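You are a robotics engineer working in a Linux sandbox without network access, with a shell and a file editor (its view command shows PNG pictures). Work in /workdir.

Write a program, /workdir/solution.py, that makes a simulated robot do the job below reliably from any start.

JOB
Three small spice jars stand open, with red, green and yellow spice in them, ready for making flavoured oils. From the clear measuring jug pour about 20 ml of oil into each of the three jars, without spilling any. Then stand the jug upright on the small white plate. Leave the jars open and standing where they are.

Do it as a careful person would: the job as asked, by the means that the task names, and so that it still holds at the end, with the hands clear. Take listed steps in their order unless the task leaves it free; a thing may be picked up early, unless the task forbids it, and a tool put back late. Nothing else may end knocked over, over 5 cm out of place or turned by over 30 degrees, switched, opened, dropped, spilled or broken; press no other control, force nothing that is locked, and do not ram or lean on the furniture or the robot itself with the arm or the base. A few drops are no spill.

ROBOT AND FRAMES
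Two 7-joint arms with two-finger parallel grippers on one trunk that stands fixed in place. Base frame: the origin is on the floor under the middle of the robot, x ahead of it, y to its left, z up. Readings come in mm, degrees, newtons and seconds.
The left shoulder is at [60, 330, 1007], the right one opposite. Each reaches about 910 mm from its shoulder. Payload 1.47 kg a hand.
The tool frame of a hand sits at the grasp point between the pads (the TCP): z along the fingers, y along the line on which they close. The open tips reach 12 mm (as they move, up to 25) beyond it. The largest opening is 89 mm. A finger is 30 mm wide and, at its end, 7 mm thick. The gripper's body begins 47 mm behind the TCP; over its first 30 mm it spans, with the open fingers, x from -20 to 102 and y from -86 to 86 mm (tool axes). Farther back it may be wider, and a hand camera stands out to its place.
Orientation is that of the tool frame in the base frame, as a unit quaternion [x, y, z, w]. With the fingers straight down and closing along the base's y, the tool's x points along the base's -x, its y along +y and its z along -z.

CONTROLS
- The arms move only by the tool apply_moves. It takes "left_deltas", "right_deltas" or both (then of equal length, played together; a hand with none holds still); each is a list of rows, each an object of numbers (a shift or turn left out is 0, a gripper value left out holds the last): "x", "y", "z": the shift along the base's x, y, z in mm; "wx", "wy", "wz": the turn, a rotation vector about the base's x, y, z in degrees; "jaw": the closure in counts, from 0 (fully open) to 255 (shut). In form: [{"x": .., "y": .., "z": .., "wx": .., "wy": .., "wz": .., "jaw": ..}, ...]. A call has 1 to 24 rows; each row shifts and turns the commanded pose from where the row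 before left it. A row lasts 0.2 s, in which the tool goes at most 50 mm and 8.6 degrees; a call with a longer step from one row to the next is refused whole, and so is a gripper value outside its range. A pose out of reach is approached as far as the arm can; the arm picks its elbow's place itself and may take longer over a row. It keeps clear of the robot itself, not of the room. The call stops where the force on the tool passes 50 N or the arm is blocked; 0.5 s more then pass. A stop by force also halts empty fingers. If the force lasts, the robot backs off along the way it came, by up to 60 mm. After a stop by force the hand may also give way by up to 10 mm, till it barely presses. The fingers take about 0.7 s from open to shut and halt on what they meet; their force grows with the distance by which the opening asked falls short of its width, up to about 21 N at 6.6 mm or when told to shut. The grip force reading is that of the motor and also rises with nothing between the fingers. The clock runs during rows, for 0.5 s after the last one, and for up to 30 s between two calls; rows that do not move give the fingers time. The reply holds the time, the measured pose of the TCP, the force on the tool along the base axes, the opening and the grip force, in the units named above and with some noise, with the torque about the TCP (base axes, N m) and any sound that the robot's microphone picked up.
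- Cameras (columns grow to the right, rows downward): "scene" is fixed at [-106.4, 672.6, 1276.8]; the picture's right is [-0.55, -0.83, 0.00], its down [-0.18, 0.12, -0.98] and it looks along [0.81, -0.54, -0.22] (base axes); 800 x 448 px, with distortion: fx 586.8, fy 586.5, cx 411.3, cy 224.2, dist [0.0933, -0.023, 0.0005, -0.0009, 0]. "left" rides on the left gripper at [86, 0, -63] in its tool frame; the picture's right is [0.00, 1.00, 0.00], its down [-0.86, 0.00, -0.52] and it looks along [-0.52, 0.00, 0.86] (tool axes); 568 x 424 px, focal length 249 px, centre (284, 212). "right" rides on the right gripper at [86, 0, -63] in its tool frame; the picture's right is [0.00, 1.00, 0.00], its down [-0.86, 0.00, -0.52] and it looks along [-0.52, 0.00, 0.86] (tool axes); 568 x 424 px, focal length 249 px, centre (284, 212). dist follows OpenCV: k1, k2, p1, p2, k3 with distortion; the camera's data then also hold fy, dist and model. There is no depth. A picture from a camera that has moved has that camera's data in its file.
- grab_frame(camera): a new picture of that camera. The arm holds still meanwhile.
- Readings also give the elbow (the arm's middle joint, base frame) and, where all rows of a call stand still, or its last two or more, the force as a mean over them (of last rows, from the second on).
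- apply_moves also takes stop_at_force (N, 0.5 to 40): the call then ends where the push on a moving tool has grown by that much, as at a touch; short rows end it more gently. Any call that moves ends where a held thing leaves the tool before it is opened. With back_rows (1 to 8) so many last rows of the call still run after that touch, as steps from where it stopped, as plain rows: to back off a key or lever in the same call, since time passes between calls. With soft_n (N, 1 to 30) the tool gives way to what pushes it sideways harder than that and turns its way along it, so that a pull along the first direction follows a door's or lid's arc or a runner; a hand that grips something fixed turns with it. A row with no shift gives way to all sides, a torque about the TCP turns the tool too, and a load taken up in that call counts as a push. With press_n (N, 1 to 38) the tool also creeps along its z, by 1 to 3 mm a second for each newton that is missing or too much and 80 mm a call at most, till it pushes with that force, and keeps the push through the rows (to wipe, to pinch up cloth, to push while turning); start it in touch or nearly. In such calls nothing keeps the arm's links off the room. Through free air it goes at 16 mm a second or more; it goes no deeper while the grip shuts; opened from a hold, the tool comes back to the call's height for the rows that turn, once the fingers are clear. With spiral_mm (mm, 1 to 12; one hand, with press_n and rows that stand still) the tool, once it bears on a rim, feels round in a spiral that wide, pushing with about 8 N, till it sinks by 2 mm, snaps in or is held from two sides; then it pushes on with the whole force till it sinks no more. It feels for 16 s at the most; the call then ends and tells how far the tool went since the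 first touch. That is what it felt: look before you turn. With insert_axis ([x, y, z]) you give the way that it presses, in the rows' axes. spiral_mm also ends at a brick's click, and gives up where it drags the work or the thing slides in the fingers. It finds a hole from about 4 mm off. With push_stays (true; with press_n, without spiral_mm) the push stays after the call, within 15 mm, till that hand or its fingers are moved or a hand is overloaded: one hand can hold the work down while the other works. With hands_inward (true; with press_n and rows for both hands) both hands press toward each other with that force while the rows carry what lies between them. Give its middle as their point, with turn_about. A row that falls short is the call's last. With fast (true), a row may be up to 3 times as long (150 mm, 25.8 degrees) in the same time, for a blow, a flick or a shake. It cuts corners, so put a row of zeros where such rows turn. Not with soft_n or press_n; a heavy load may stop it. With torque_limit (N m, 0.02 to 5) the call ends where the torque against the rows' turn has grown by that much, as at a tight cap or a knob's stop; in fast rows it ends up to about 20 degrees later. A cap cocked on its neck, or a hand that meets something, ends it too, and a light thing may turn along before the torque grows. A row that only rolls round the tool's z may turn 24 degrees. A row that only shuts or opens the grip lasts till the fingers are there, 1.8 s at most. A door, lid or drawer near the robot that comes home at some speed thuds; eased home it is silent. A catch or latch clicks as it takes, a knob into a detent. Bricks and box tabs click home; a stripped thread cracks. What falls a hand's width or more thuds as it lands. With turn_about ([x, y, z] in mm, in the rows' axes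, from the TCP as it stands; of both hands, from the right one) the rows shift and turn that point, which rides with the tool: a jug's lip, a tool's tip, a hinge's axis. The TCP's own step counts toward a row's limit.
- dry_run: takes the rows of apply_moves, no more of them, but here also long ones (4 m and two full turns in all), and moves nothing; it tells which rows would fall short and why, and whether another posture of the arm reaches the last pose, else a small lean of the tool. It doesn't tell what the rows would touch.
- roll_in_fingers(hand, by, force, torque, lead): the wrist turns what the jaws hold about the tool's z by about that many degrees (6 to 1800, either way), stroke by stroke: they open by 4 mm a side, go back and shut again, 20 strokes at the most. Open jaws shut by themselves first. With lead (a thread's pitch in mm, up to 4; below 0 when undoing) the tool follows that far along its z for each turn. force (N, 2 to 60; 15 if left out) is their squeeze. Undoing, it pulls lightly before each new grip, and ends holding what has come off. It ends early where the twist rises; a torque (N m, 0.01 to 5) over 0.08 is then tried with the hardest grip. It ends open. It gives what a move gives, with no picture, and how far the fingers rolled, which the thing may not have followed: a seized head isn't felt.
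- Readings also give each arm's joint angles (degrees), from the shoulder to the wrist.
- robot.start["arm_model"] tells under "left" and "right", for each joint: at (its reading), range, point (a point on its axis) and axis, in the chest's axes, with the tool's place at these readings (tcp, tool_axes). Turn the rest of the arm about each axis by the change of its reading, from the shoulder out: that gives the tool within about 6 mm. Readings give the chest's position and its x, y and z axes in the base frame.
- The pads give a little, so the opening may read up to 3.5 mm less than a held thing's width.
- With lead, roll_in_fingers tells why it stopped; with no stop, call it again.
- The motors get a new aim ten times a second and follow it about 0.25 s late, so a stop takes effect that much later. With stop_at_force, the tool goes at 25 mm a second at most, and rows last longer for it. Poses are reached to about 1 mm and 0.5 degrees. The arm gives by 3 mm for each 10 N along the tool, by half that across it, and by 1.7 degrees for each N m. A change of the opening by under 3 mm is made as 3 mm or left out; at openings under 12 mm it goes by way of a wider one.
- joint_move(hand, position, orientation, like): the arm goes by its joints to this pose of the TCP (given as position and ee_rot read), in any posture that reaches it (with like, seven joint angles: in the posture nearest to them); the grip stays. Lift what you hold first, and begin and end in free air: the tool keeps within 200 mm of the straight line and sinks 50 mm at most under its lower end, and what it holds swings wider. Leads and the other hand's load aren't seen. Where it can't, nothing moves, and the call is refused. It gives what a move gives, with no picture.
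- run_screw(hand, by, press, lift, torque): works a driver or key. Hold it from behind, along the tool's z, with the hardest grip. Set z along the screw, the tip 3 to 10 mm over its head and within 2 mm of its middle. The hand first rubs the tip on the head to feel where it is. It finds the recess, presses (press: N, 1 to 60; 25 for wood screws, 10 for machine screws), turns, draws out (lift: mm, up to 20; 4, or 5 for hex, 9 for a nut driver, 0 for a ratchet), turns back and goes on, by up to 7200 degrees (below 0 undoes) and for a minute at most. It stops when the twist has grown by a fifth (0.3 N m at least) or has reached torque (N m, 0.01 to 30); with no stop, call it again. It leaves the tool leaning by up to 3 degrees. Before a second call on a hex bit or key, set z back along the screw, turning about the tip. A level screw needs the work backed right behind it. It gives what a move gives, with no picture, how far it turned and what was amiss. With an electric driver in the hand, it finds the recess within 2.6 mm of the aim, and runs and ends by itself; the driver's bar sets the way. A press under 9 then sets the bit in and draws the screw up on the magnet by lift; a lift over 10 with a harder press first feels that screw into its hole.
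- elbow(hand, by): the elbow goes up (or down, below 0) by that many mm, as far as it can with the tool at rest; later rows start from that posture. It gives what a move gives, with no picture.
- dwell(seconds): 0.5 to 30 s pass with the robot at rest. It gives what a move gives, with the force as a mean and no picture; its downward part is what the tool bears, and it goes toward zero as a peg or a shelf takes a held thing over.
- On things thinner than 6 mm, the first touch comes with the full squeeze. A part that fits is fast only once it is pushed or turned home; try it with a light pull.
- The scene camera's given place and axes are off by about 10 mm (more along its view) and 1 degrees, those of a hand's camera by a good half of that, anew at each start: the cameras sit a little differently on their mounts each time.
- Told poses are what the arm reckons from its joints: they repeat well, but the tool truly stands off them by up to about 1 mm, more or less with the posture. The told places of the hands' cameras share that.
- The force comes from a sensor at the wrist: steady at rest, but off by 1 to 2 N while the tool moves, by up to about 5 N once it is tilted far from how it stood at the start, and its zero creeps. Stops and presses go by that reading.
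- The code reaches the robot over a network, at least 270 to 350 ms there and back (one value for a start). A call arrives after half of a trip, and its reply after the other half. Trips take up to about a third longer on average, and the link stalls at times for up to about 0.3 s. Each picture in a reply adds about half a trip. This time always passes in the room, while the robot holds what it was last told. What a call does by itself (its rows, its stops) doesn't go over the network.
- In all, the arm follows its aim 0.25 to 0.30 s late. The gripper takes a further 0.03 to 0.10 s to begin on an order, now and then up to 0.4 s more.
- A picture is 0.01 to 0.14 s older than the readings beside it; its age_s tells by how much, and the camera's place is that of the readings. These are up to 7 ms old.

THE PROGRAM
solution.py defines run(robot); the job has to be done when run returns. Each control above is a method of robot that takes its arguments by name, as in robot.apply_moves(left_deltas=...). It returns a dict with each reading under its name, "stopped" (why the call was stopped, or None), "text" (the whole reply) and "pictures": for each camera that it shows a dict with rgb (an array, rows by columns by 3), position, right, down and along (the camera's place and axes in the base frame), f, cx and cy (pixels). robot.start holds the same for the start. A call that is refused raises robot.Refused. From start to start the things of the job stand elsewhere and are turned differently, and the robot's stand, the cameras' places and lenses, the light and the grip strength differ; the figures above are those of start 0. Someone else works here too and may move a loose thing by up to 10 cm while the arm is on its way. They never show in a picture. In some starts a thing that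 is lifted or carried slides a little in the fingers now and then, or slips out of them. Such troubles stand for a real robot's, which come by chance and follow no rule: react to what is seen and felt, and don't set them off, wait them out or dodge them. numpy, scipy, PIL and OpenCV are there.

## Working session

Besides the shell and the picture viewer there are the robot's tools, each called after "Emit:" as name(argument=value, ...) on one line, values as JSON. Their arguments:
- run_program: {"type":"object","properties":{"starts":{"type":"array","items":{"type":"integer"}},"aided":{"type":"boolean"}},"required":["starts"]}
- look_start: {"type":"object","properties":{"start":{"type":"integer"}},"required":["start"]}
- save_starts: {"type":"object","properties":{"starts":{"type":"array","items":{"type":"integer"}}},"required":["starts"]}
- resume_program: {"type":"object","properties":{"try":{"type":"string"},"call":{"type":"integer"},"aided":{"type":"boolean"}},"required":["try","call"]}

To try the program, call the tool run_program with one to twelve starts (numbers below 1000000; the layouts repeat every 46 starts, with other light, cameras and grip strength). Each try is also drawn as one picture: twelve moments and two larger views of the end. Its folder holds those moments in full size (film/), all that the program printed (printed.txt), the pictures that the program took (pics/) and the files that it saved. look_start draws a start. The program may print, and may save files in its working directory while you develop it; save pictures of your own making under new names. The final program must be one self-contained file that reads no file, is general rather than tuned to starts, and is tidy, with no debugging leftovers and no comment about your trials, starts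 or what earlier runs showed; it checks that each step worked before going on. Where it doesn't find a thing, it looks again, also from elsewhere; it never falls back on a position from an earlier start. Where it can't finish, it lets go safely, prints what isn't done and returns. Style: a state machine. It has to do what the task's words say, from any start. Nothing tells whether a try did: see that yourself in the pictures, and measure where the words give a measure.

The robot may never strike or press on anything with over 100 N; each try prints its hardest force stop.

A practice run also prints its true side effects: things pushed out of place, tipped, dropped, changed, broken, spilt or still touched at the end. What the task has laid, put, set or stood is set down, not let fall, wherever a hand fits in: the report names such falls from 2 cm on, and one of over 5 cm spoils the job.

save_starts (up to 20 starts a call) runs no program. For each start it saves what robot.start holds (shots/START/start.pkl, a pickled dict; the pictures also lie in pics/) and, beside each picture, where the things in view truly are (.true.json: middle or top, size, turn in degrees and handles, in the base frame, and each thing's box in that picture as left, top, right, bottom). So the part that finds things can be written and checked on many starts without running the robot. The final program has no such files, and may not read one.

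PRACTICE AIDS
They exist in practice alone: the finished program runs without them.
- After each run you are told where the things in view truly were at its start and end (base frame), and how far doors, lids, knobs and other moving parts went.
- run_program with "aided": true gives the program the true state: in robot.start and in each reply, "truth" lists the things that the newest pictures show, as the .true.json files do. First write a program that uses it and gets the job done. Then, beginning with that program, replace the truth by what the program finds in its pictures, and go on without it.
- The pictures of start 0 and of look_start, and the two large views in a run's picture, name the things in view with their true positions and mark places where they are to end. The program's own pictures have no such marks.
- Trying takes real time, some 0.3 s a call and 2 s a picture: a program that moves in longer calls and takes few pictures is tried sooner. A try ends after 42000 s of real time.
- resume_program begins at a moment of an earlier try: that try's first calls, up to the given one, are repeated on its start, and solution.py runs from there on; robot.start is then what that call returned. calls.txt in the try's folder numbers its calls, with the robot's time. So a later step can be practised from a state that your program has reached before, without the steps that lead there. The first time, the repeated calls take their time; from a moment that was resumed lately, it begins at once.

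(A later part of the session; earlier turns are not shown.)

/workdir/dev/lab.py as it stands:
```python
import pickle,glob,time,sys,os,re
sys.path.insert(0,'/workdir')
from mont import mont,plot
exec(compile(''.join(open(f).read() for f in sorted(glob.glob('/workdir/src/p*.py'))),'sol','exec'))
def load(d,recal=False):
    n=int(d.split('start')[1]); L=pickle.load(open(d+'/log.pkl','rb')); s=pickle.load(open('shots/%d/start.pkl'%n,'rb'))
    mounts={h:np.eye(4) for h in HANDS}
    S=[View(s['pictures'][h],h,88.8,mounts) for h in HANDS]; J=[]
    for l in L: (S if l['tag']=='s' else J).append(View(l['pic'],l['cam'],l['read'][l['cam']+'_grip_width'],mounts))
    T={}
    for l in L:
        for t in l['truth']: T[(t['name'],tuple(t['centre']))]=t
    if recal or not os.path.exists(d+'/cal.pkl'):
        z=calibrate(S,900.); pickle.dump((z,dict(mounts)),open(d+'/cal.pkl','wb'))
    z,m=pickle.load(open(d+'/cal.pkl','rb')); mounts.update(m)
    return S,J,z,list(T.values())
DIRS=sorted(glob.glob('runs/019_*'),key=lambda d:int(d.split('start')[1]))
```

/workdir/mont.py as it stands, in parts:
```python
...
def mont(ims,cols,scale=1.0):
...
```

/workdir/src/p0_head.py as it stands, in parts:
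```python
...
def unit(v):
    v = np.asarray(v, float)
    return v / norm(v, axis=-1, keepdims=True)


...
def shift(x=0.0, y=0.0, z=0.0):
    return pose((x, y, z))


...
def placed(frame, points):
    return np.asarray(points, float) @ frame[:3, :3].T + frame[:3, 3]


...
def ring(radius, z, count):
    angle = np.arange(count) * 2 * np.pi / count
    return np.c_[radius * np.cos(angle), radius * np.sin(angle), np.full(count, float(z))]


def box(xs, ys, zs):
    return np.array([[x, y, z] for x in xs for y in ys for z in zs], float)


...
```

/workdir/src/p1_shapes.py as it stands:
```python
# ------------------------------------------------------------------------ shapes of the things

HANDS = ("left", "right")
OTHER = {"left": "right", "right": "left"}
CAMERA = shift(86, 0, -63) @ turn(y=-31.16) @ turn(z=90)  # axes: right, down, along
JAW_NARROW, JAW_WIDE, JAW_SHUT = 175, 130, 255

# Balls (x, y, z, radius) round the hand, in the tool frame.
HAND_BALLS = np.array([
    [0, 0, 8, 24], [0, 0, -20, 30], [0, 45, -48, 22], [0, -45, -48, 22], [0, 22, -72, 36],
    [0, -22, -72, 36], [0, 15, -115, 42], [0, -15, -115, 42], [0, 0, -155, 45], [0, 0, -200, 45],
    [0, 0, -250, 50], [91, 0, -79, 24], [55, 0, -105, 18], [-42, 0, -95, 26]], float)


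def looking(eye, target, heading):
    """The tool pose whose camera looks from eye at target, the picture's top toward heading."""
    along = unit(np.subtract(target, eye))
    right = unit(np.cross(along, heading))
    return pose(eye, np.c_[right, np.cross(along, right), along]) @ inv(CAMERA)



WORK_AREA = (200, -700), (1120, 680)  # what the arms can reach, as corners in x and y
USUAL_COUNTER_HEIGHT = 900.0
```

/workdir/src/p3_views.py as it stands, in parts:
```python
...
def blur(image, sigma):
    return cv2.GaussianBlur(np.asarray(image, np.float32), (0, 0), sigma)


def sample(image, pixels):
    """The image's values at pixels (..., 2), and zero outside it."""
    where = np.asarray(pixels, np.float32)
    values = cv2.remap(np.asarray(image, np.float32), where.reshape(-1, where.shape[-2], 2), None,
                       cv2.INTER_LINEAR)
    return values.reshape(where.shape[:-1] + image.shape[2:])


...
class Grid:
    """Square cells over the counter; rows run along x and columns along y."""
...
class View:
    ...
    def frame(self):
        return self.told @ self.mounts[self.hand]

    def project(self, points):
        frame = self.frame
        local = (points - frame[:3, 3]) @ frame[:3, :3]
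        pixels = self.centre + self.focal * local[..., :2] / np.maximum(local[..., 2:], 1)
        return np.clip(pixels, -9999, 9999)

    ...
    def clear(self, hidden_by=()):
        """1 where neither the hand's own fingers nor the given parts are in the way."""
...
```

View /workdir/v/a.png

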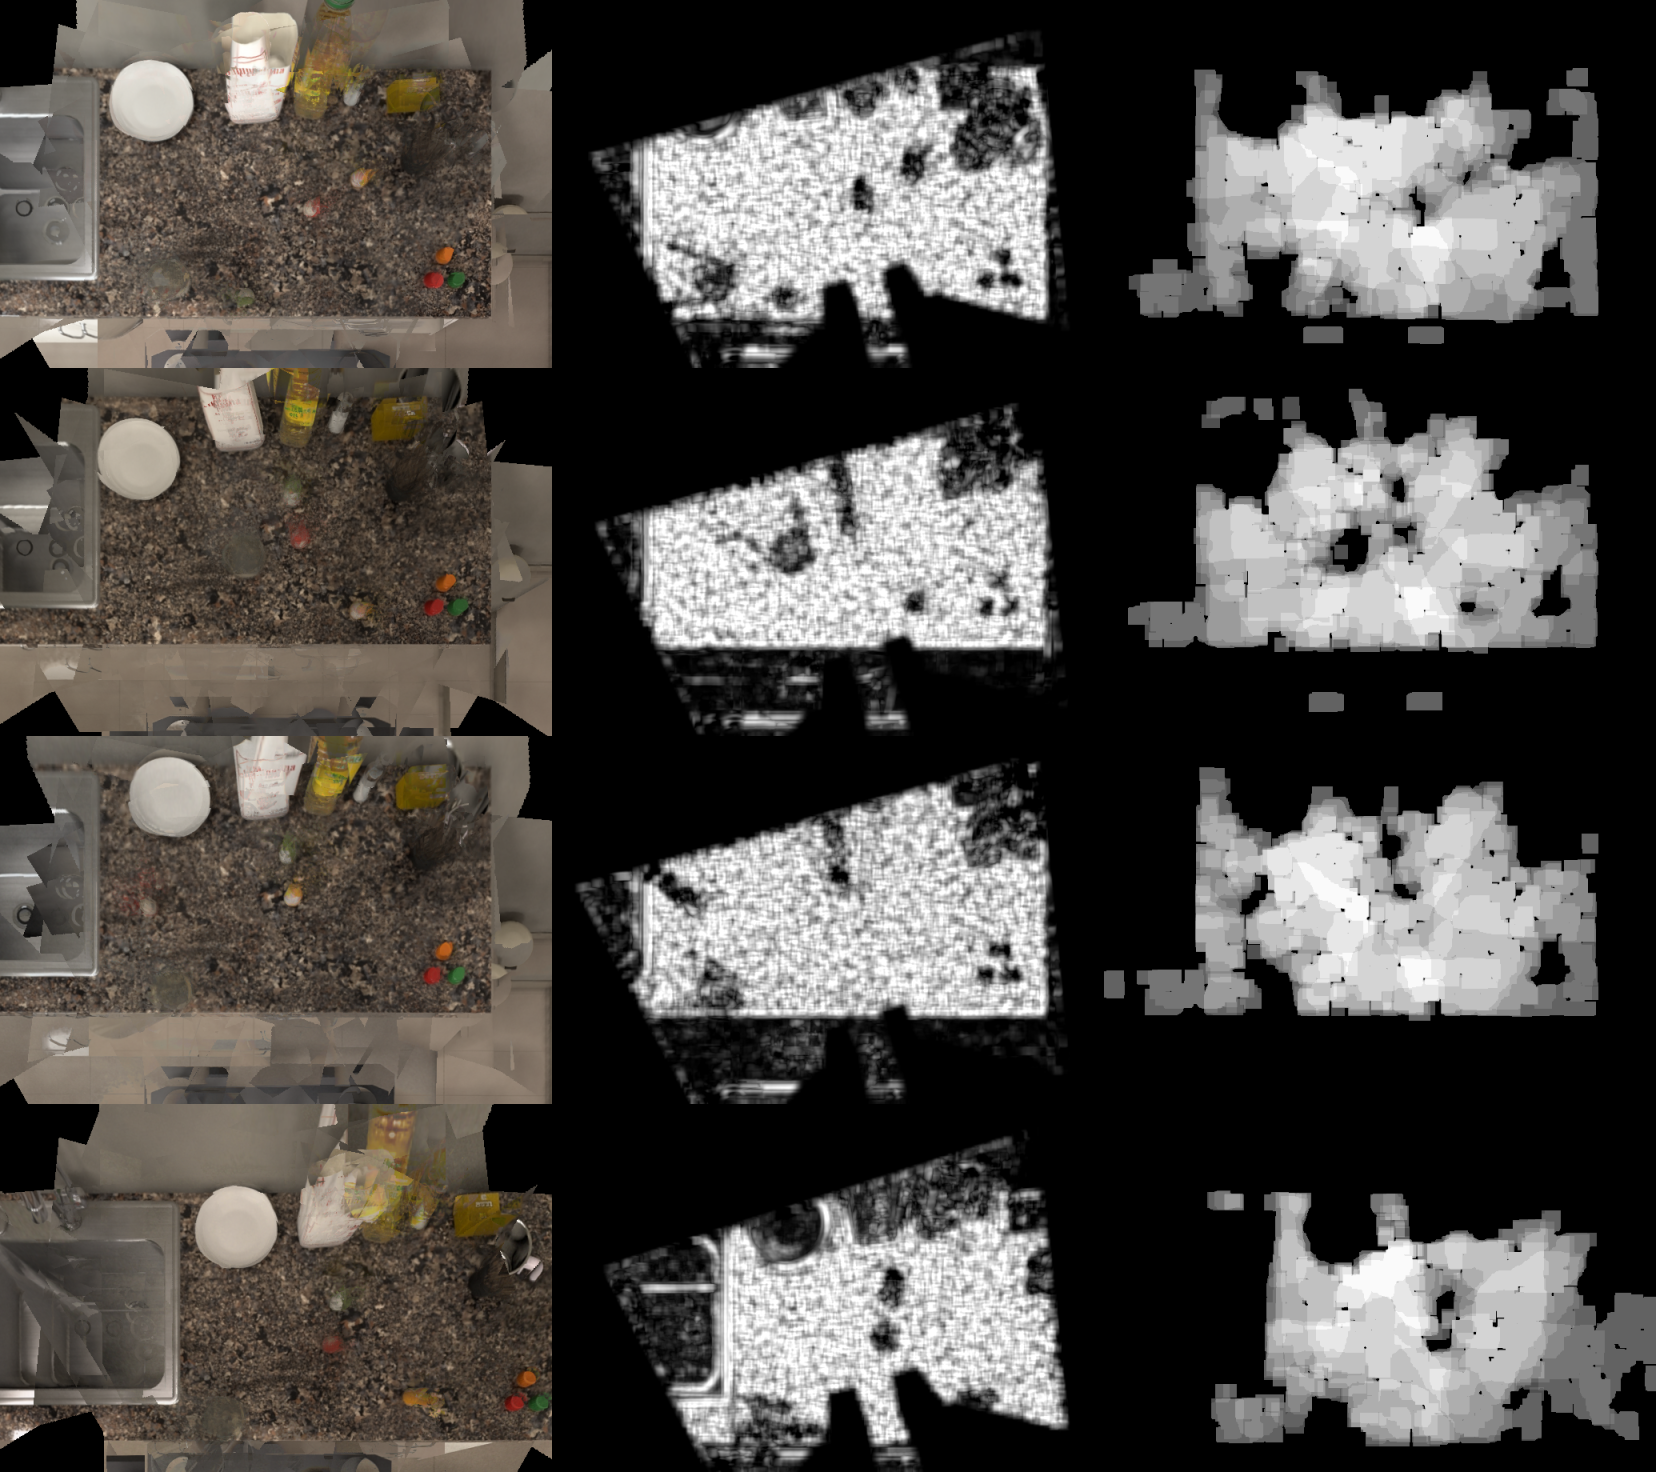

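```bash
cd /workdir; cat > t8.py <<'E'
exec(open('dev/lab.py').read())
out=[]
for d in DIRS:
    S,J,z,T=load(d)
    for t in T:
        if t['name']!='spice jar': continue
        c=np.array(t['centre']); vs=[]
        for v in S+J:
            p=v.project(c[None])
            if sample(cv2.erode(v.clear(),np.ones((61,61)),borderValue=0),p)[0]>.5: vs.append((norm((v.frame[:3,3]-c)[:2]),v,p[0]))
        vs.sort(key=lambda x:x[0])
        for _,v,p in (vs[0],vs[-1]): out.append(cv2.getRectSubPix(v.rgb[...,::-1].copy(),(76,76),tuple(p)))
        v=vs[0][1]; col=sample(blur(v.rgb,2),v.project(c[None]+[0,0,15]))[0]; print(d[9:],col.round(),(col/col.sum()).round(2),end=' | ')
    print()
cv2.imwrite('v/a.png',mont(out,12,2))
E
python t8.py
```

```text
start1 [96. 52. 45.] [0.5  0.27 0.24] | start1 [ 96. 105.  58.] [0.37 0.41 0.23] | start1 [124.  87.  45.] [0.48 0.34 0.18] | 
start5 [121.  64.  58.] [0.5  0.27 0.24] | start5 [ 91. 100.  54.] [0.37 0.41 0.22] | start5 [181. 120.  48.] [0.52 0.34 0.14] | 
start8 [82. 45. 40.] [0.49 0.27 0.24] | start8 [84. 86. 51.] [0.38 0.39 0.23] | start8 [97. 65. 33.] [0.5  0.33 0.17] | 
start11 [128.  42.  29.] [0.64 0.21 0.15] | start11 [69. 69. 53.] [0.36 0.36 0.28] | start11 [95. 67. 35.] [0.48 0.34 0.18] | 
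start13 [109.  40.  29.] [0.61 0.22 0.16] | start13 [78. 83. 44.] [0.38 0.4  0.21] | start13 [127.  83.  24.] [0.54 0.35 0.1 ] | 
start16 [111.  34.  22.] [0.66 0.2  0.13] | start16 [ 97. 102.  53.] [0.39 0.41 0.21] | start16 [102.  70.  38.] [0.49 0.33 0.18] | 
start23 [99. 34. 27.] [0.62 0.21 0.17] | start23 [85. 88. 61.] [0.36 0.38 0.26] | start23 [109.  76.  45.] [0.47 0.33 0.2 ] | 
start28 [95. 54. 46.] [0.49 0.28 0.24] | start28 [79. 86. 46.] [0.37 0.41 0.22] | start28 [134.  93.  44.] [0.49 0.34 0.16] | 
start31 [105.  39.  28.] [0.61 0.23 0.16] | start31 [62. 61. 38.] [0.38 0.38 0.24] | start31 [146.  97.  42.] [0.51 0.34 0.15] | 
start32 [105.  51.  44.] [0.53 0.25 0.22] | start32 [79. 81. 48.] [0.38 0.39 0.23] | start32 [199. 128.  24.] [0.57 0.36 0.07] | 
start44 [115.  56.  48.] [0.52 0.25 0.22] | start44 [68. 70. 49.] [0.36 0.38 0.26] | start44 [77. 52. 26.] [0.5  0.34 0.17] | 
start45 [113.  41.  30.] [0.62 0.22 0.16] | start45 [63. 62. 45.] [0.37 0.36 0.26] | start45 [157. 104.  41.] [0.52 0.34 0.14] | 
```

View /workdir/v/a.png

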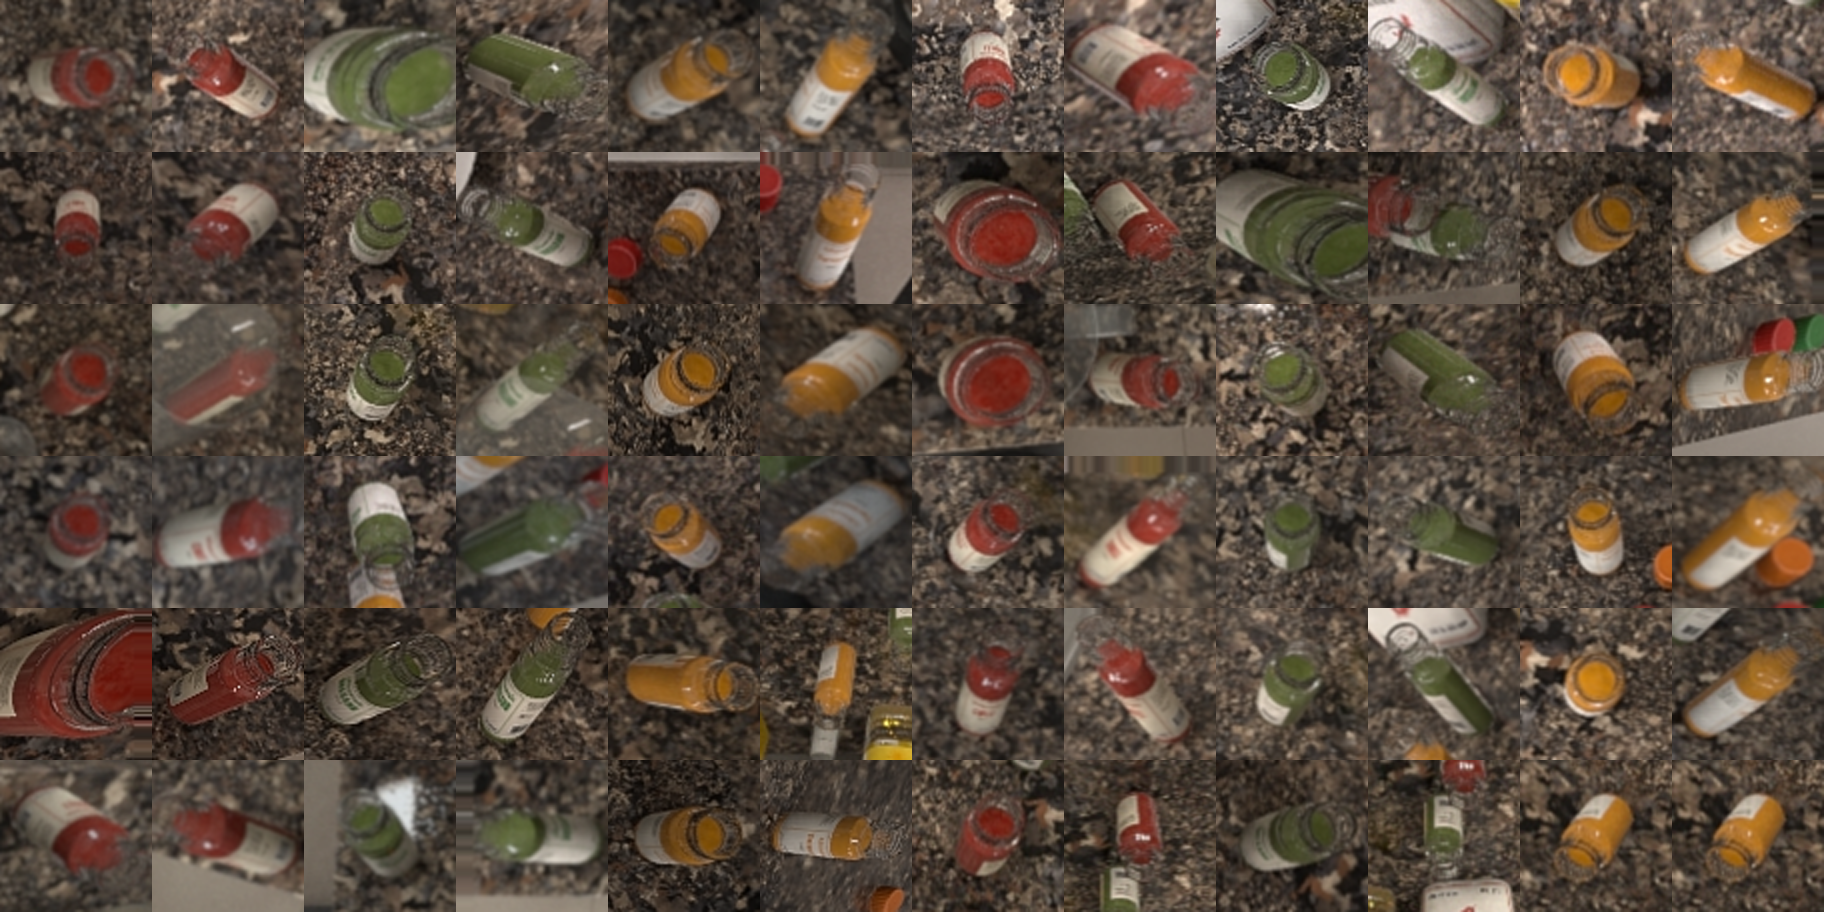

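```bash
cd /workdir; cat >> src/p1_shapes.py <<'E'
SPICE_HUES = {"red": 2.0, "green": 92.0, "yellow": 37.0}
JAR_RADIUS, JAR_HEIGHT, SPICE_HEIGHT = 21.5, 100.0, 72.0
SPICE = [np.r_[ring(20, 2, 20), ring(20, SPICE_HEIGHT, 20)]]
PLATE_RADIUS, PLATE_HEIGHT, PLATE_FLOOR = 99.0, 20.0, 9.0
PLATE = [ring(PLATE_RADIUS, PLATE_HEIGHT - 1, 40)]

# The jug's frame: z up its axis from the middle of its base, x toward the handle.
JUG_BODY = np.r_[ring(51, 0, 36), ring(59.5, 145, 36)]
JUG_SPOUT = np.r_[box([-69.5], (-5, 5), [145]), box([-55], (-22, 22), [145]),
                  [[-71, 0, 145], [-58, 0, 120]]]
JUG_HANDLE = [box((59, 98), (-10, 10), (128, 139)), box((90, 102), (-10, 10), (28, 132))]
JUG = [JUG_BODY, JUG_SPOUT] + JUG_HANDLE
LIP, WEIR = np.array([-71.0, 0, 145]), np.array([-55.9, 0, 120])

E
cat > src/p4_find.py <<'E'

# ------------------------------------------------------------------------ finding the things

def outline(view, parts, spacing):
    """Pixels along the joint silhouette of convex parts: places, outward normals and lengths."""
    hulls = [cv2.convexHull(np.float32(view.project(part)))[:, 0].astype(float) for part in parts]
    sides = [np.roll(hull, -1, 0) - hull + 1e-9 for hull in hulls]
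    normals = [unit(side[:, ::-1] * [1, -1]) for side in sides]
    pieces = []
    for k, (hull, side) in enumerate(zip(hulls, sides)):
        lengths = np.minimum(norm(side, axis=1), 400)
        counts = np.ceil(lengths / spacing).astype(int)
        index = np.repeat(np.arange(len(hull)), counts)
        part = (np.arange(len(index)) - (counts.cumsum() - counts)[index] + 0.5) / counts[index]
        pixels, weights = hull[index] + side[index] * part[:, None], (lengths / counts)[index]
        for other in set(range(len(hulls))) - {k}:
            outside = (pixels @ normals[other].T - (hulls[other] * normals[other]).sum(1)).max(1)
            weights = weights * np.clip(outside + 0.5, 0, 1)
        pieces.append((pixels, normals[k][index], weights))
    return [np.concatenate(column) for column in zip(*pieces)]


class Silhouettes:
    """Pictures in which a thing is brighter than what lies round it."""

    def __init__(self, views, images, masks, width):
        self.width = width
        self.layers = [(view, np.dstack([blur(image, 0.8 * width), blur(mask, width) ** 4]))
                       for view, image, mask in zip(views, images, masks)]

    def contrast(self, parts):
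        """The mean step in brightness across the outline of the parts."""
        total, length = 0.0, 1e-6
        for view, layer in self.layers:
            pixels, normals, weights = outline(view, parts, 1.5 * self.width)
            inner, outer = sample(layer, pixels + normals * [[[-self.width]], [[self.width]]])
            total += (inner[:, 0] - outer[:, 0]) @ (weights * inner[:, 1] * outer[:, 1])
            length += weights.sum()
        return total / length

    def fit(self, shape, guess, steps, cost=lambda x: 0.0):
        """The values near the guess for which shape(values) has the clearest outline."""
        simplex = np.r_[np.zeros((1, len(guess))), np.eye(len(guess))]
        result = minimize(lambda x: cost(guess + x * steps) - self.contrast(shape(guess + x * steps)),
                          simplex[0], method="Nelder-Mead",
                          options=dict(initial_simplex=simplex, xatol=0.05, fatol=np.inf))
        return guess + result.x * steps, -result.fun


def moved(parts, frame):
    return [placed(frame, part) for part in parts]


def showing(views, point):
    return [view for view in views if sample(view.clear(), view.project(np.array([point])))[0] > 0.5]


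def peaks(score, grid, spacing, count):
    """The places of the highest local maxima."""
    tops = (score == ndimage.maximum_filter(score, int(spacing / grid.size))) & (score > 0)
    return grid.places[tops][np.argsort(-score[tops])[:count]].astype(float)


def seen_from_above(views, images, grid, z):
    """The mean of the images over a level plane; one view alone counts for less."""
    total, count = 0.0, 0.3
    for view, image in zip(views, images):
        pixels, clear = view.project(grid.at(z)), view.clear()
        total, count = total + sample(image * clear, pixels), count + sample(clear, pixels)
    return total / count


def hue_and_saturation(view):
    """Colours with the camera's cast taken out."""
    rgb = blur(view.rgb, 0.7) + 6
    cast = np.median((rgb / rgb.mean(2, keepdims=True))[view.clear() > 0], axis=0)
    hsv = cv2.cvtColor(rgb / cast, cv2.COLOR_RGB2HSV)
    return hsv[..., 0], hsv[..., 1]


def find_jar(views, level, colour):
    """The place of the jar with spice of that colour, or None."""
    images = []
    for view in views:
        hue, saturation = hue_and_saturation(view)
        off = np.abs((hue - SPICE_HUES[colour] + 180) % 360 - 180)
        spread, full = {"red": (12, 0.55), "green": (22, 0.35), "yellow": (7, 0.6)}[colour]
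        images.append(np.clip(2 - off / spread, 0, 1) * np.clip(1.5 * saturation / full - 0.5, 0, 1))
    grid = Grid(*WORK_AREA, 4.0)
    top = seen_from_above(views, images, grid, level + SPICE_HEIGHT - 5)
    masks, found = [view.clear() for view in views], []
    for place in peaks(blur(top, 2.5) - blur(top, 8) - 0.15, grid, 40, 4):
        some = [views.index(view) for view in showing(views, np.r_[place, level + 50])]
        for width in (4.0, 2.0):
            edges = Silhouettes(*([each[k] for k in some] for each in (views, images, masks)), width)
            place, score = edges.fit(lambda xy: moved(SPICE, shift(*xy, level)), place, width)
        found.append((score, place))
    return sorted(found, key=lambda f: -f[0])


def find_plate(views, level):
    """The place of the white plate, or None."""
    images = []
    for view in views:
        bright = view.gray / np.percentile(view.gray[view.clear() > 0], 30)
        images.append(np.clip(bright - 1.3, 0, 1) * np.clip(3 - 10 * hue_and_saturation(view)[1], 0, 1))
    grid = Grid(*WORK_AREA, 4.0)
    top = seen_from_above(views, images, grid, level + PLATE_HEIGHT)
    masks, found = [view.clear() for view in views], []
    for place in peaks(disc_response(top, PLATE_RADIUS / grid.size) - 0.2, grid, 80, 3):
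        some = [views.index(view) for view in showing(views, np.r_[place, level])]
        for width in (5.0, 2.0):
            edges = Silhouettes(*([each[k] for k in some] for each in (views, images, masks)), width)
            place, score = edges.fit(lambda xy: moved(PLATE, shift(*xy, level)), place, width)
        found.append((score, place))
    return sorted(found, key=lambda f: -f[0])


def disc_response(image, radius):
    """The mean over a disc round each pixel, less the mean over a ring round that disc."""
    reach = int(1.3 * radius + 2)
    distance = np.hypot(*np.mgrid[-reach:reach + 1, -reach:reach + 1])
    disc, rim = distance < radius, (distance > radius) & (distance <= reach)
    return cv2.filter2D(image, -1, disc / disc.sum() - rim / rim.sum())

E
cat > t9.py <<'E'
exec(open('dev/lab.py').read())
for d in DIRS:
    S,J,z,T=load(d); t0=time.time(); print(d[9:],end=' ')
    for c in list(SPICE_HUES)+['plate']:
        f=find_jar(S,z,c) if c!='plate' else find_plate(S,z)
        e=min([f[0][1]-t['centre'][:2] for t in T if t['name'] in('spice jar','side plate')],key=norm)
        print(c,e.round(1),np.round([x[0] for x in f],2),end=' ')
    print(round(time.time()-t0,1))
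E
python t9.py
```

```text
start1 red [-253.2 -182.7] [0.3  0.19] green [ 0.  -1.9] [0.18 0.04] yellow [-2.9  0.6] [0.3  0.06 0.03] plate [-0.3  1.1] [0.6  0.14 0.08] 1.5
start5 red [-213.8 -438. ] [0.29 0.22] green [-5.8 -2.2] [0.15] yellow [-3.7 -1.3] [0.35 0.12 0.06 0.04] plate [-1.6 -1. ] [0.56 0.11 0.08] 1.5
start8 red [ 51.9 -84.3] [0.25 0.24] green [-3. -3.] [0.15] yellow [-0.4  3.3] [0.2] plate [0.9 1.4] [0.58 0.16] 1.2
start11 red [-222.2 -226.9] [0.28 0.21] green [-5.  -5.7] [0.16] yellow [-2.4 -0.8] [0.25 0.12 0.07 0.06] plate [ 1.6 -0.4] [0.63 0.14 0.08] 1.4
start13 red [   6.4 -184.5] [0.29 0.26] green [-5.9 -2.1] [0.13 0.04] yellow [-1.3  0.7] [0.24 0.11 0.04] plate [-0.7 -0.9] [0.52 0.13 0.02] 1.3
start16 red [  33.8 -119.4] [0.27 0.22] green [-0.3 -5. ] [0.18] yellow [-0.4 -1. ] [0.28 0.07] plate [-0.3 -0.5] [0.56 0.15 0.09] 1.3
start23 red [  23.5 -130.3] [0.32 0.21 0.06] green [-1.2 -2. ] [0.16] yellow [-0.2  1.6] [0.23 0.05 0.04] plate [0.6 0.4] [0.57 0.14 0.03] 1.4
start28 red [-2.5 -0.3] [0.22 0.06] green [-4.6  2.4] [0.16] yellow [0.  1.7] [0.32 0.08] plate [ 0.1 -0.5] [0.48 0.14 0.02] 1.3
start31 red [  21.4 -262. ] [0.32 0.31] green [-3.7  0.6] [0.12] yellow [ 0.7 -0.4] [0.43 0.14 0.07 0.05] plate [ 1.9 -0.4] [0.58 0.11 0.03] 1.3
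start32 red [-197.8 -346.1] [0.31 0.19 0.05] green [-7.6  0.5] [0.16 0.03] yellow [-2.9  1. ] [0.28 0.13] plate [-1.6  0.4] [0.44 0.15 0.02] 1.3
start44 red [-118.2 -224.2] [0.28 0.19] green [-2.3 -3.4] [0.16] yellow [-1.2 -0. ] [0.28 0.04 0.04 0.02] plate [ 0.2 -0.1] [0.54 0.12] 1.3
start45 red [ -17.6 -257.1] [0.3  0.28] green [-5.7  0. ] [0.13] yellow [-0.3 -0.6] [0.32 0.08 0.06 0.03] plate [-0.8 -0.4] [0.59 0.11 0.05] 1.3
```

```bash
cd /workdir; cat > t10.py <<'E'
exec(open('dev/lab.py').read())
out=[]
for d in DIRS:
    S,J,z,T=load(d)
    for t in T:
        if t['name']!='spice jar': continue
        c=np.array(t['centre']); vs=[]
        for v in S+J:
            p=v.project(c[None])
            if sample(cv2.erode(v.clear(),np.ones((91,91)),borderValue=0),p)[0]>.5 and norm((v.frame[:3,3]-c)[:2])>140: vs.append((norm((v.frame[:3,3]-c)),v,p[0]))
        if not vs: out.append(out[-1]*0); continue
        _,v,p=min(vs,key=lambda x:x[0]); e=v.frame[:3,3]; a=unit(c-e); r=unit(np.cross(a,[0,0,1])); dn=np.cross(a,r)
        U,V=np.meshgrid(np.arange(-38,38,.37),np.arange(-65,60,.37))
        im=np.uint8(sample(v.rgb[...,::-1],v.project(c+U[...,None]*r+V[...,None]*dn)))
        for rr,h in((20,2),(20,72),(16,100)):
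            P=ring(rr,h,24)+[c[0],c[1],z]-e; P=P/(P@a)[:,None]*norm(c-e)
            for q in np.c_[(P@r+38)/.37,(P@dn+65)/.37]: cv2.circle(im,tuple(q.round().astype(int)),1,(255,255,0),-1)
        out.append(im)
cv2.imwrite('v/a.png',mont(out[:27],9,1))
E
python t10.py
```

```text
(no output)
```

View /workdir/v/a.png

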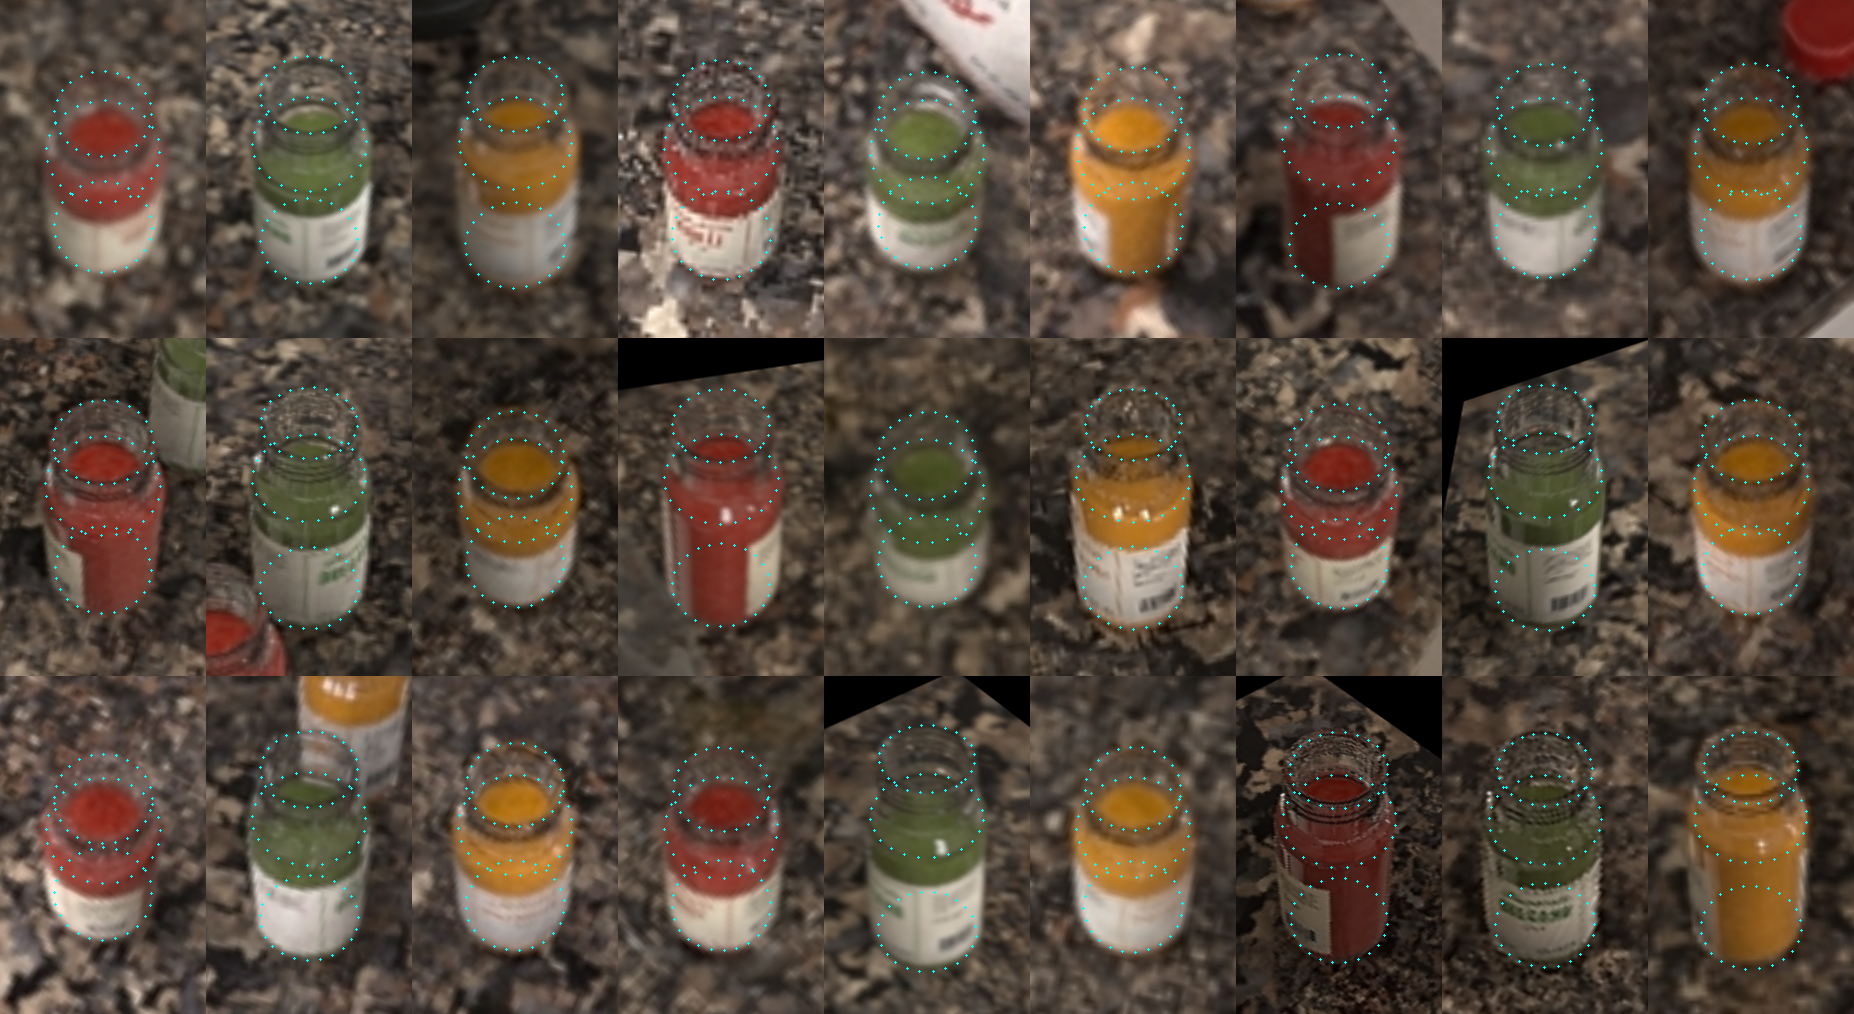

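```bash
cd /workdir
python - <<'E'
s=open('src/p4_find.py').read()
s=s[:s.index('def find_jar')]+'''def whiteness(view, least):
    """How white each pixel is; least is the brightness it needs, against the counter's."""
    bright = view.gray / np.percentile(view.gray[view.clear() > 0], 30)
    white = np.clip(bright - least, 0, 1) * np.clip(3 - 10 * hue_and_saturation(view)[1], 0, 1)
    return np.float32(white)


def spiciness(view, colour):
    hue, saturation = hue_and_saturation(view)
    middle, spread, full = SPICES[colour]
    off = np.abs((hue - middle + 180) % 360 - 180)
    return np.clip(2 - off / spread, 0, 1) * np.clip(1.5 * saturation / full - 0.5, 0, 1)


def disc_response(image, radius):
    """The mean over a disc round each pixel, less the mean over a ring round that disc."""
    reach = int(1.3 * radius + 3)
    distance = np.hypot(*np.mgrid[-reach:reach + 1, -reach:reach + 1])
    disc, rim = distance < radius, (distance > radius + 1) & (distance <= reach)
    return cv2.filter2D(np.float32(image), -1, disc / disc.sum() - rim / rim.sum())


def fit_round_thing(views, image_of, parts, place, level):
    """The place, near the one given, at which the thing's outline is clearest, and how clear."""
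    views = showing(views, np.r_[place, level + parts[0][:, 2].mean()])
    images, masks = [image_of(view) for view in views], [view.clear() for view in views]
    for width in (4.0, 2.0):
        place, contrast = Silhouettes(views, images, masks, width).fit(
            lambda xy: moved(parts, shift(*xy, level)), place, width)
    return place, contrast


def find_jar(views, level, colour):
    """The place of the jar with spice of that colour, or None."""
    images, grid = [spiciness(view, colour) for view in views], Grid(*WORK_AREA, 4.0)
    top, low = (disc_response(seen_from_above(views, images, grid, level + height), 18 / grid.size)
                for height in (SPICE_HEIGHT - 8, 12))
    found = []
    for place in peaks(top - 0.15, grid, 40, 4):
        a = sample(top, grid.pixels([place]))[0]
        b = low[norm(grid.places - place, axis=2) < 70].max()
        place, contrast = fit_round_thing(
            views, lambda view: np.maximum(spiciness(view, colour), whiteness(view, 1.5)),
            SPICE, place, level)
        found.append(((a, b, contrast), place))
    return found


def find_plate(views, level):
    """The place of the white plate, or None."""
    images, grid = [whiteness(view, 1.3) for view in views], Grid(*WORK_AREA, 4.0)
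    top = seen_from_above(views, images, grid, level + PLATE_HEIGHT)
    for place in peaks(disc_response(top, PLATE_RADIUS / grid.size) - 0.2, grid, 80, 3):
        place, contrast = fit_round_thing(views, lambda view: whiteness(view, 1.3), PLATE, place, level)
        if contrast > 0.3:
            return place
    return None

'''
open('src/p4_find.py','w').write(s)
s=open('src/p1_shapes.py').read()
s=s.replace('SPICE_HUES = {"red": 2.0, "green": 92.0, "yellow": 37.0}','# Each spice\'s hue, how far that may be off, and its saturation.\nSPICES = {"red": (2, 12, 0.55), "green": (92, 22, 0.35), "yellow": (37, 7, 0.6)}').replace('100.0, 72.0','100.0, 70.0').replace('ring(20, 2, 20), ring(20, SPICE_HEIGHT, 20)','ring(21, 3, 20), ring(20, SPICE_HEIGHT, 20)')
open('src/p1_shapes.py','w').write(s)
E
cat > t9.py <<'E'
exec(open('dev/lab.py').read())
for d in DIRS:
    S,J,z,T=load(d); t0=time.time(); print(d[14:],end=' ')
    for c in list(SPICES):
        f=find_jar(S,z,c)
        e=min([f[0][1]-t['centre'][:2] for t in T if t['name'] in('spice jar','side plate')],key=norm)
        print(c[0],e.round(1),' '.join('%d/%d/%d'%tuple(np.array(x[0])*100) for x in f[:3]),end=' ')
    print(round(time.time()-t0,1))
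E
python t9.py
```

```text
1 r [-1.9  1.6] 54/13/33 29/75/30 g [-0.8  0.3] 44/23/20 15/7/4 15/7/5 y [-1.5  0.3] 64/24/43 23/15/1 15/40/13 3.1
5 r [-2.6 -1.1] 64/17/28 20/73/28 17/73/28 g [-3.7 -0.5] 54/15/29 y [-3.  -0.1] 67/23/47 19/7/3 19/7/4 2.7
8 r [-1.1  1.1] 51/16/32 22/66/24 g [-1.4  0.2] 53/11/27 y [-1.   2.3] 71/16/35 16/12/5 1.7
11 r [-0.8 -0.4] 55/17/20 15/72/27 g [-2.4  0.2] 45/23/22 y [-1.4 -1.2] 70/17/45 22/11/2 19/7/5 2.4
13 r [-2.  -0.4] 52/23/34 21/71/8 18/71/28 g [-2.4  0.1] 46/16/27 y [-1.5  0. ] 71/16/36 16/43/4 16/9/10 2.6
16 r [-0.2 -1. ] 52/24/22 18/73/25 15/73/27 g [ 0.7 -1.1] 45/20/22 y [-1.3 -1. ] 68/20/39 22/7/3 2.4
23 r [-1.5 -0.2] 61/12/34 26/75/30 18/75/3 g [-1.6 -1. ] 41/27/24 y [-0.7  0.5] 69/15/33 15/9/3 2.3
28 r [-0.2 -0.2] 59/17/44 16/69/28 15/69/3 g [-2.7  1.9] 48/21/24 y [-0.6  0.6] 60/29/46 16/8/5 2.6
31 r [ 0.1 -2.3] 48/25/32 27/71/31 g [0.3 0.5] 45/15/29 y [ 0.4 -0.7] 53/50/46 17/15/13 15/13/7 2.1
32 r [-2.2  0.5] 62/19/29 28/73/28 16/73/5 g [-3.2  2.2] 47/21/31 y [-2.5  0.9] 71/23/48 30/20/6 23/20/11 2.5
44 r [-1.8 -1.6] 63/19/21 16/72/27 15/72/28 g [-2.1 -2.9] 49/23/20 y [-1.2 -0.1] 70/12/48 23/18/3 23/18/1 2.9
45 r [-1.4 -0.9] 48/31/29 37/66/28 29/66/6 g [-2.1  0.4] 43/15/24 y [-0.9 -1.6] 58/59/31 19/40/8 17/13/5 2.5
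```

```bash
cd /workdir; python - <<'E'
s=open('src/p4_find.py').read()
a=s.index('    found = []\n    for place in peaks(top - 0.15'); b=s.index('def find_plate')
s=s[:a]+'''    tall = top - 0.3 * ndimage.maximum_filter(low, 25)  # the lids have the same colours
    for place in peaks(tall - 0.22, grid, 40, 3):
        place, contrast = fit_jar(views, level, colour, place)
        if contrast > 0.13:
            return place
    return None


'''+s[b:]
s=s.replace('''def find_jar(''','''def fit_jar(views, level, colour, place):
    def spice_or_label(view):
        return np.maximum(spiciness(view, colour), whiteness(view, 1.5))

    return fit_round_thing(views, spice_or_label, SPICE, place, level)


def find_jar(''')
open('src/p4_find.py','w').write(s)
s=open('src/p1_shapes.py').read()
s=s.replace('100.0, 70.0','100.0, 67.0').replace('ring(21, 3, 20)','ring(21, 1.5, 20)')
open('src/p1_shapes.py','w').write(s)
E
sed -i 's/SPICE_HEIGHT - 8, 12/SPICE_HEIGHT - 5, 12/' src/p4_find.py
cat > t9.py <<'E'
exec(open('dev/lab.py').read())
for d in DIRS:
    S,J,z,T=load(d); t0=time.time(); print(d[14:],end=' ')
    for c in list(SPICES)+['plate']:
        f=find_jar(S,z,c) if c in SPICES else find_plate(S,z)
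        print(c[0],None if f is None else min([f-t['centre'][:2] for t in T if t['name'] in('spice jar','side plate')],key=norm).round(1),end=' ')
    print(round(time.time()-t0,1))
E
python t9.py
cat > t11.py <<'E'
exec(open('dev/lab.py').read())
out=[]
for d in [DIRS[k] for k in (0,2,6,10,11)]:
    S,J,z,T=load(d); c=np.array([t for t in T if 'jug' in t['name']][0]['centre'][:2])
    grid=Grid(c-200,c+200,1.7); P=grid.at(z); V=J+S; px=[v.project(P) for v in V]
    ok=np.array([sample(v.clear(),p)>.99 for v,p in zip(V,px)])
    O=np.array([blur(sample(v.gray,p),1.0) for v,p in zip(V,px)])
    for it in range(3):
        R=np.where(ok,O,np.inf); R.sort(0); n=ok.sum(0); med=np.take_along_axis(R,(np.maximum(n-1,0)*0.35).round().astype(int)[None],0)[0]; med[n==0]=1
        for k in range(len(V)):
            if ok[k].sum()>500: O[k]/=np.median((O[k]/med)[ok[k]])
    out.append(np.uint8(np.clip(med,0,255)))
    for k in range(4): out.append(np.uint8(np.clip(100+300*np.log((O[k]+5)/(med+5))*ok[k],0,255)))
    for k in range(3): out.append(np.uint8(np.clip(3*cv2.morphologyEx(O[k],cv2.MORPH_OPEN,cv2.getStructuringElement(cv2.MORPH_ELLIPSE,(9,9)))-40,0,255)))
cv2.imwrite('v/a.png',mont([o[::-1,::-1] for o in out],8,1))
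E
python t11.py
```

```text
1 r [-1.4  1. ] g [-1.1  1.3] y [-1.2 -0.3] p [-0.3  1.1] 2.3
5 r [-2.4 -0.4] g [-2.9 -0.2] y [-2.5  0.2] p [-1.6 -1. ] 2.6
8 r [-1.3  0.9] g [-0.9  0.2] y [-0.9  1.7] p [0.9 1.3] 1.9
11 r [-0.6 -0.3] g [-2.3 -0.3] y [-0.7 -1.5] p [ 1.5 -0.4] 2.3
13 r [-1.3 -0.5] g [-2.   0.1] y [-1.1 -0.5] p [-0.8 -0.9] 2.3
16 r [-0.6 -0.7] g [ 0.7 -0.6] y [-1.  -0.6] p [-0.3 -0.6] 2.2
23 r [-1.2 -0. ] g [-1.3 -0.9] y [-0.5 -0.5] p [0.5 0.5] 2.1
28 r [ 1.  -0.5] g [-2.2  1.4] y [-0.3 -0.2] p [ 0.2 -0.3] 2.3
31 r [ 0.2 -2.6] g [ 0.5 -0.1] y [ 0.9 -1.3] p [ 2.  -0.5] 2.0
32 r [-2.   0.9] g [-2.5  1.9] y [-1.8  0.8] p [-1.7  0.4] 2.1
44 r [-1.8 -1.2] g [-1.6 -0.4] y [-0.9 -0.7] p [ 0.2 -0.2] 2.0
45 r [-1.4 -1.6] g [-1.9 -0.1] y [-0.7 -2.7] p [-0.8 -0.4] 2.1
```

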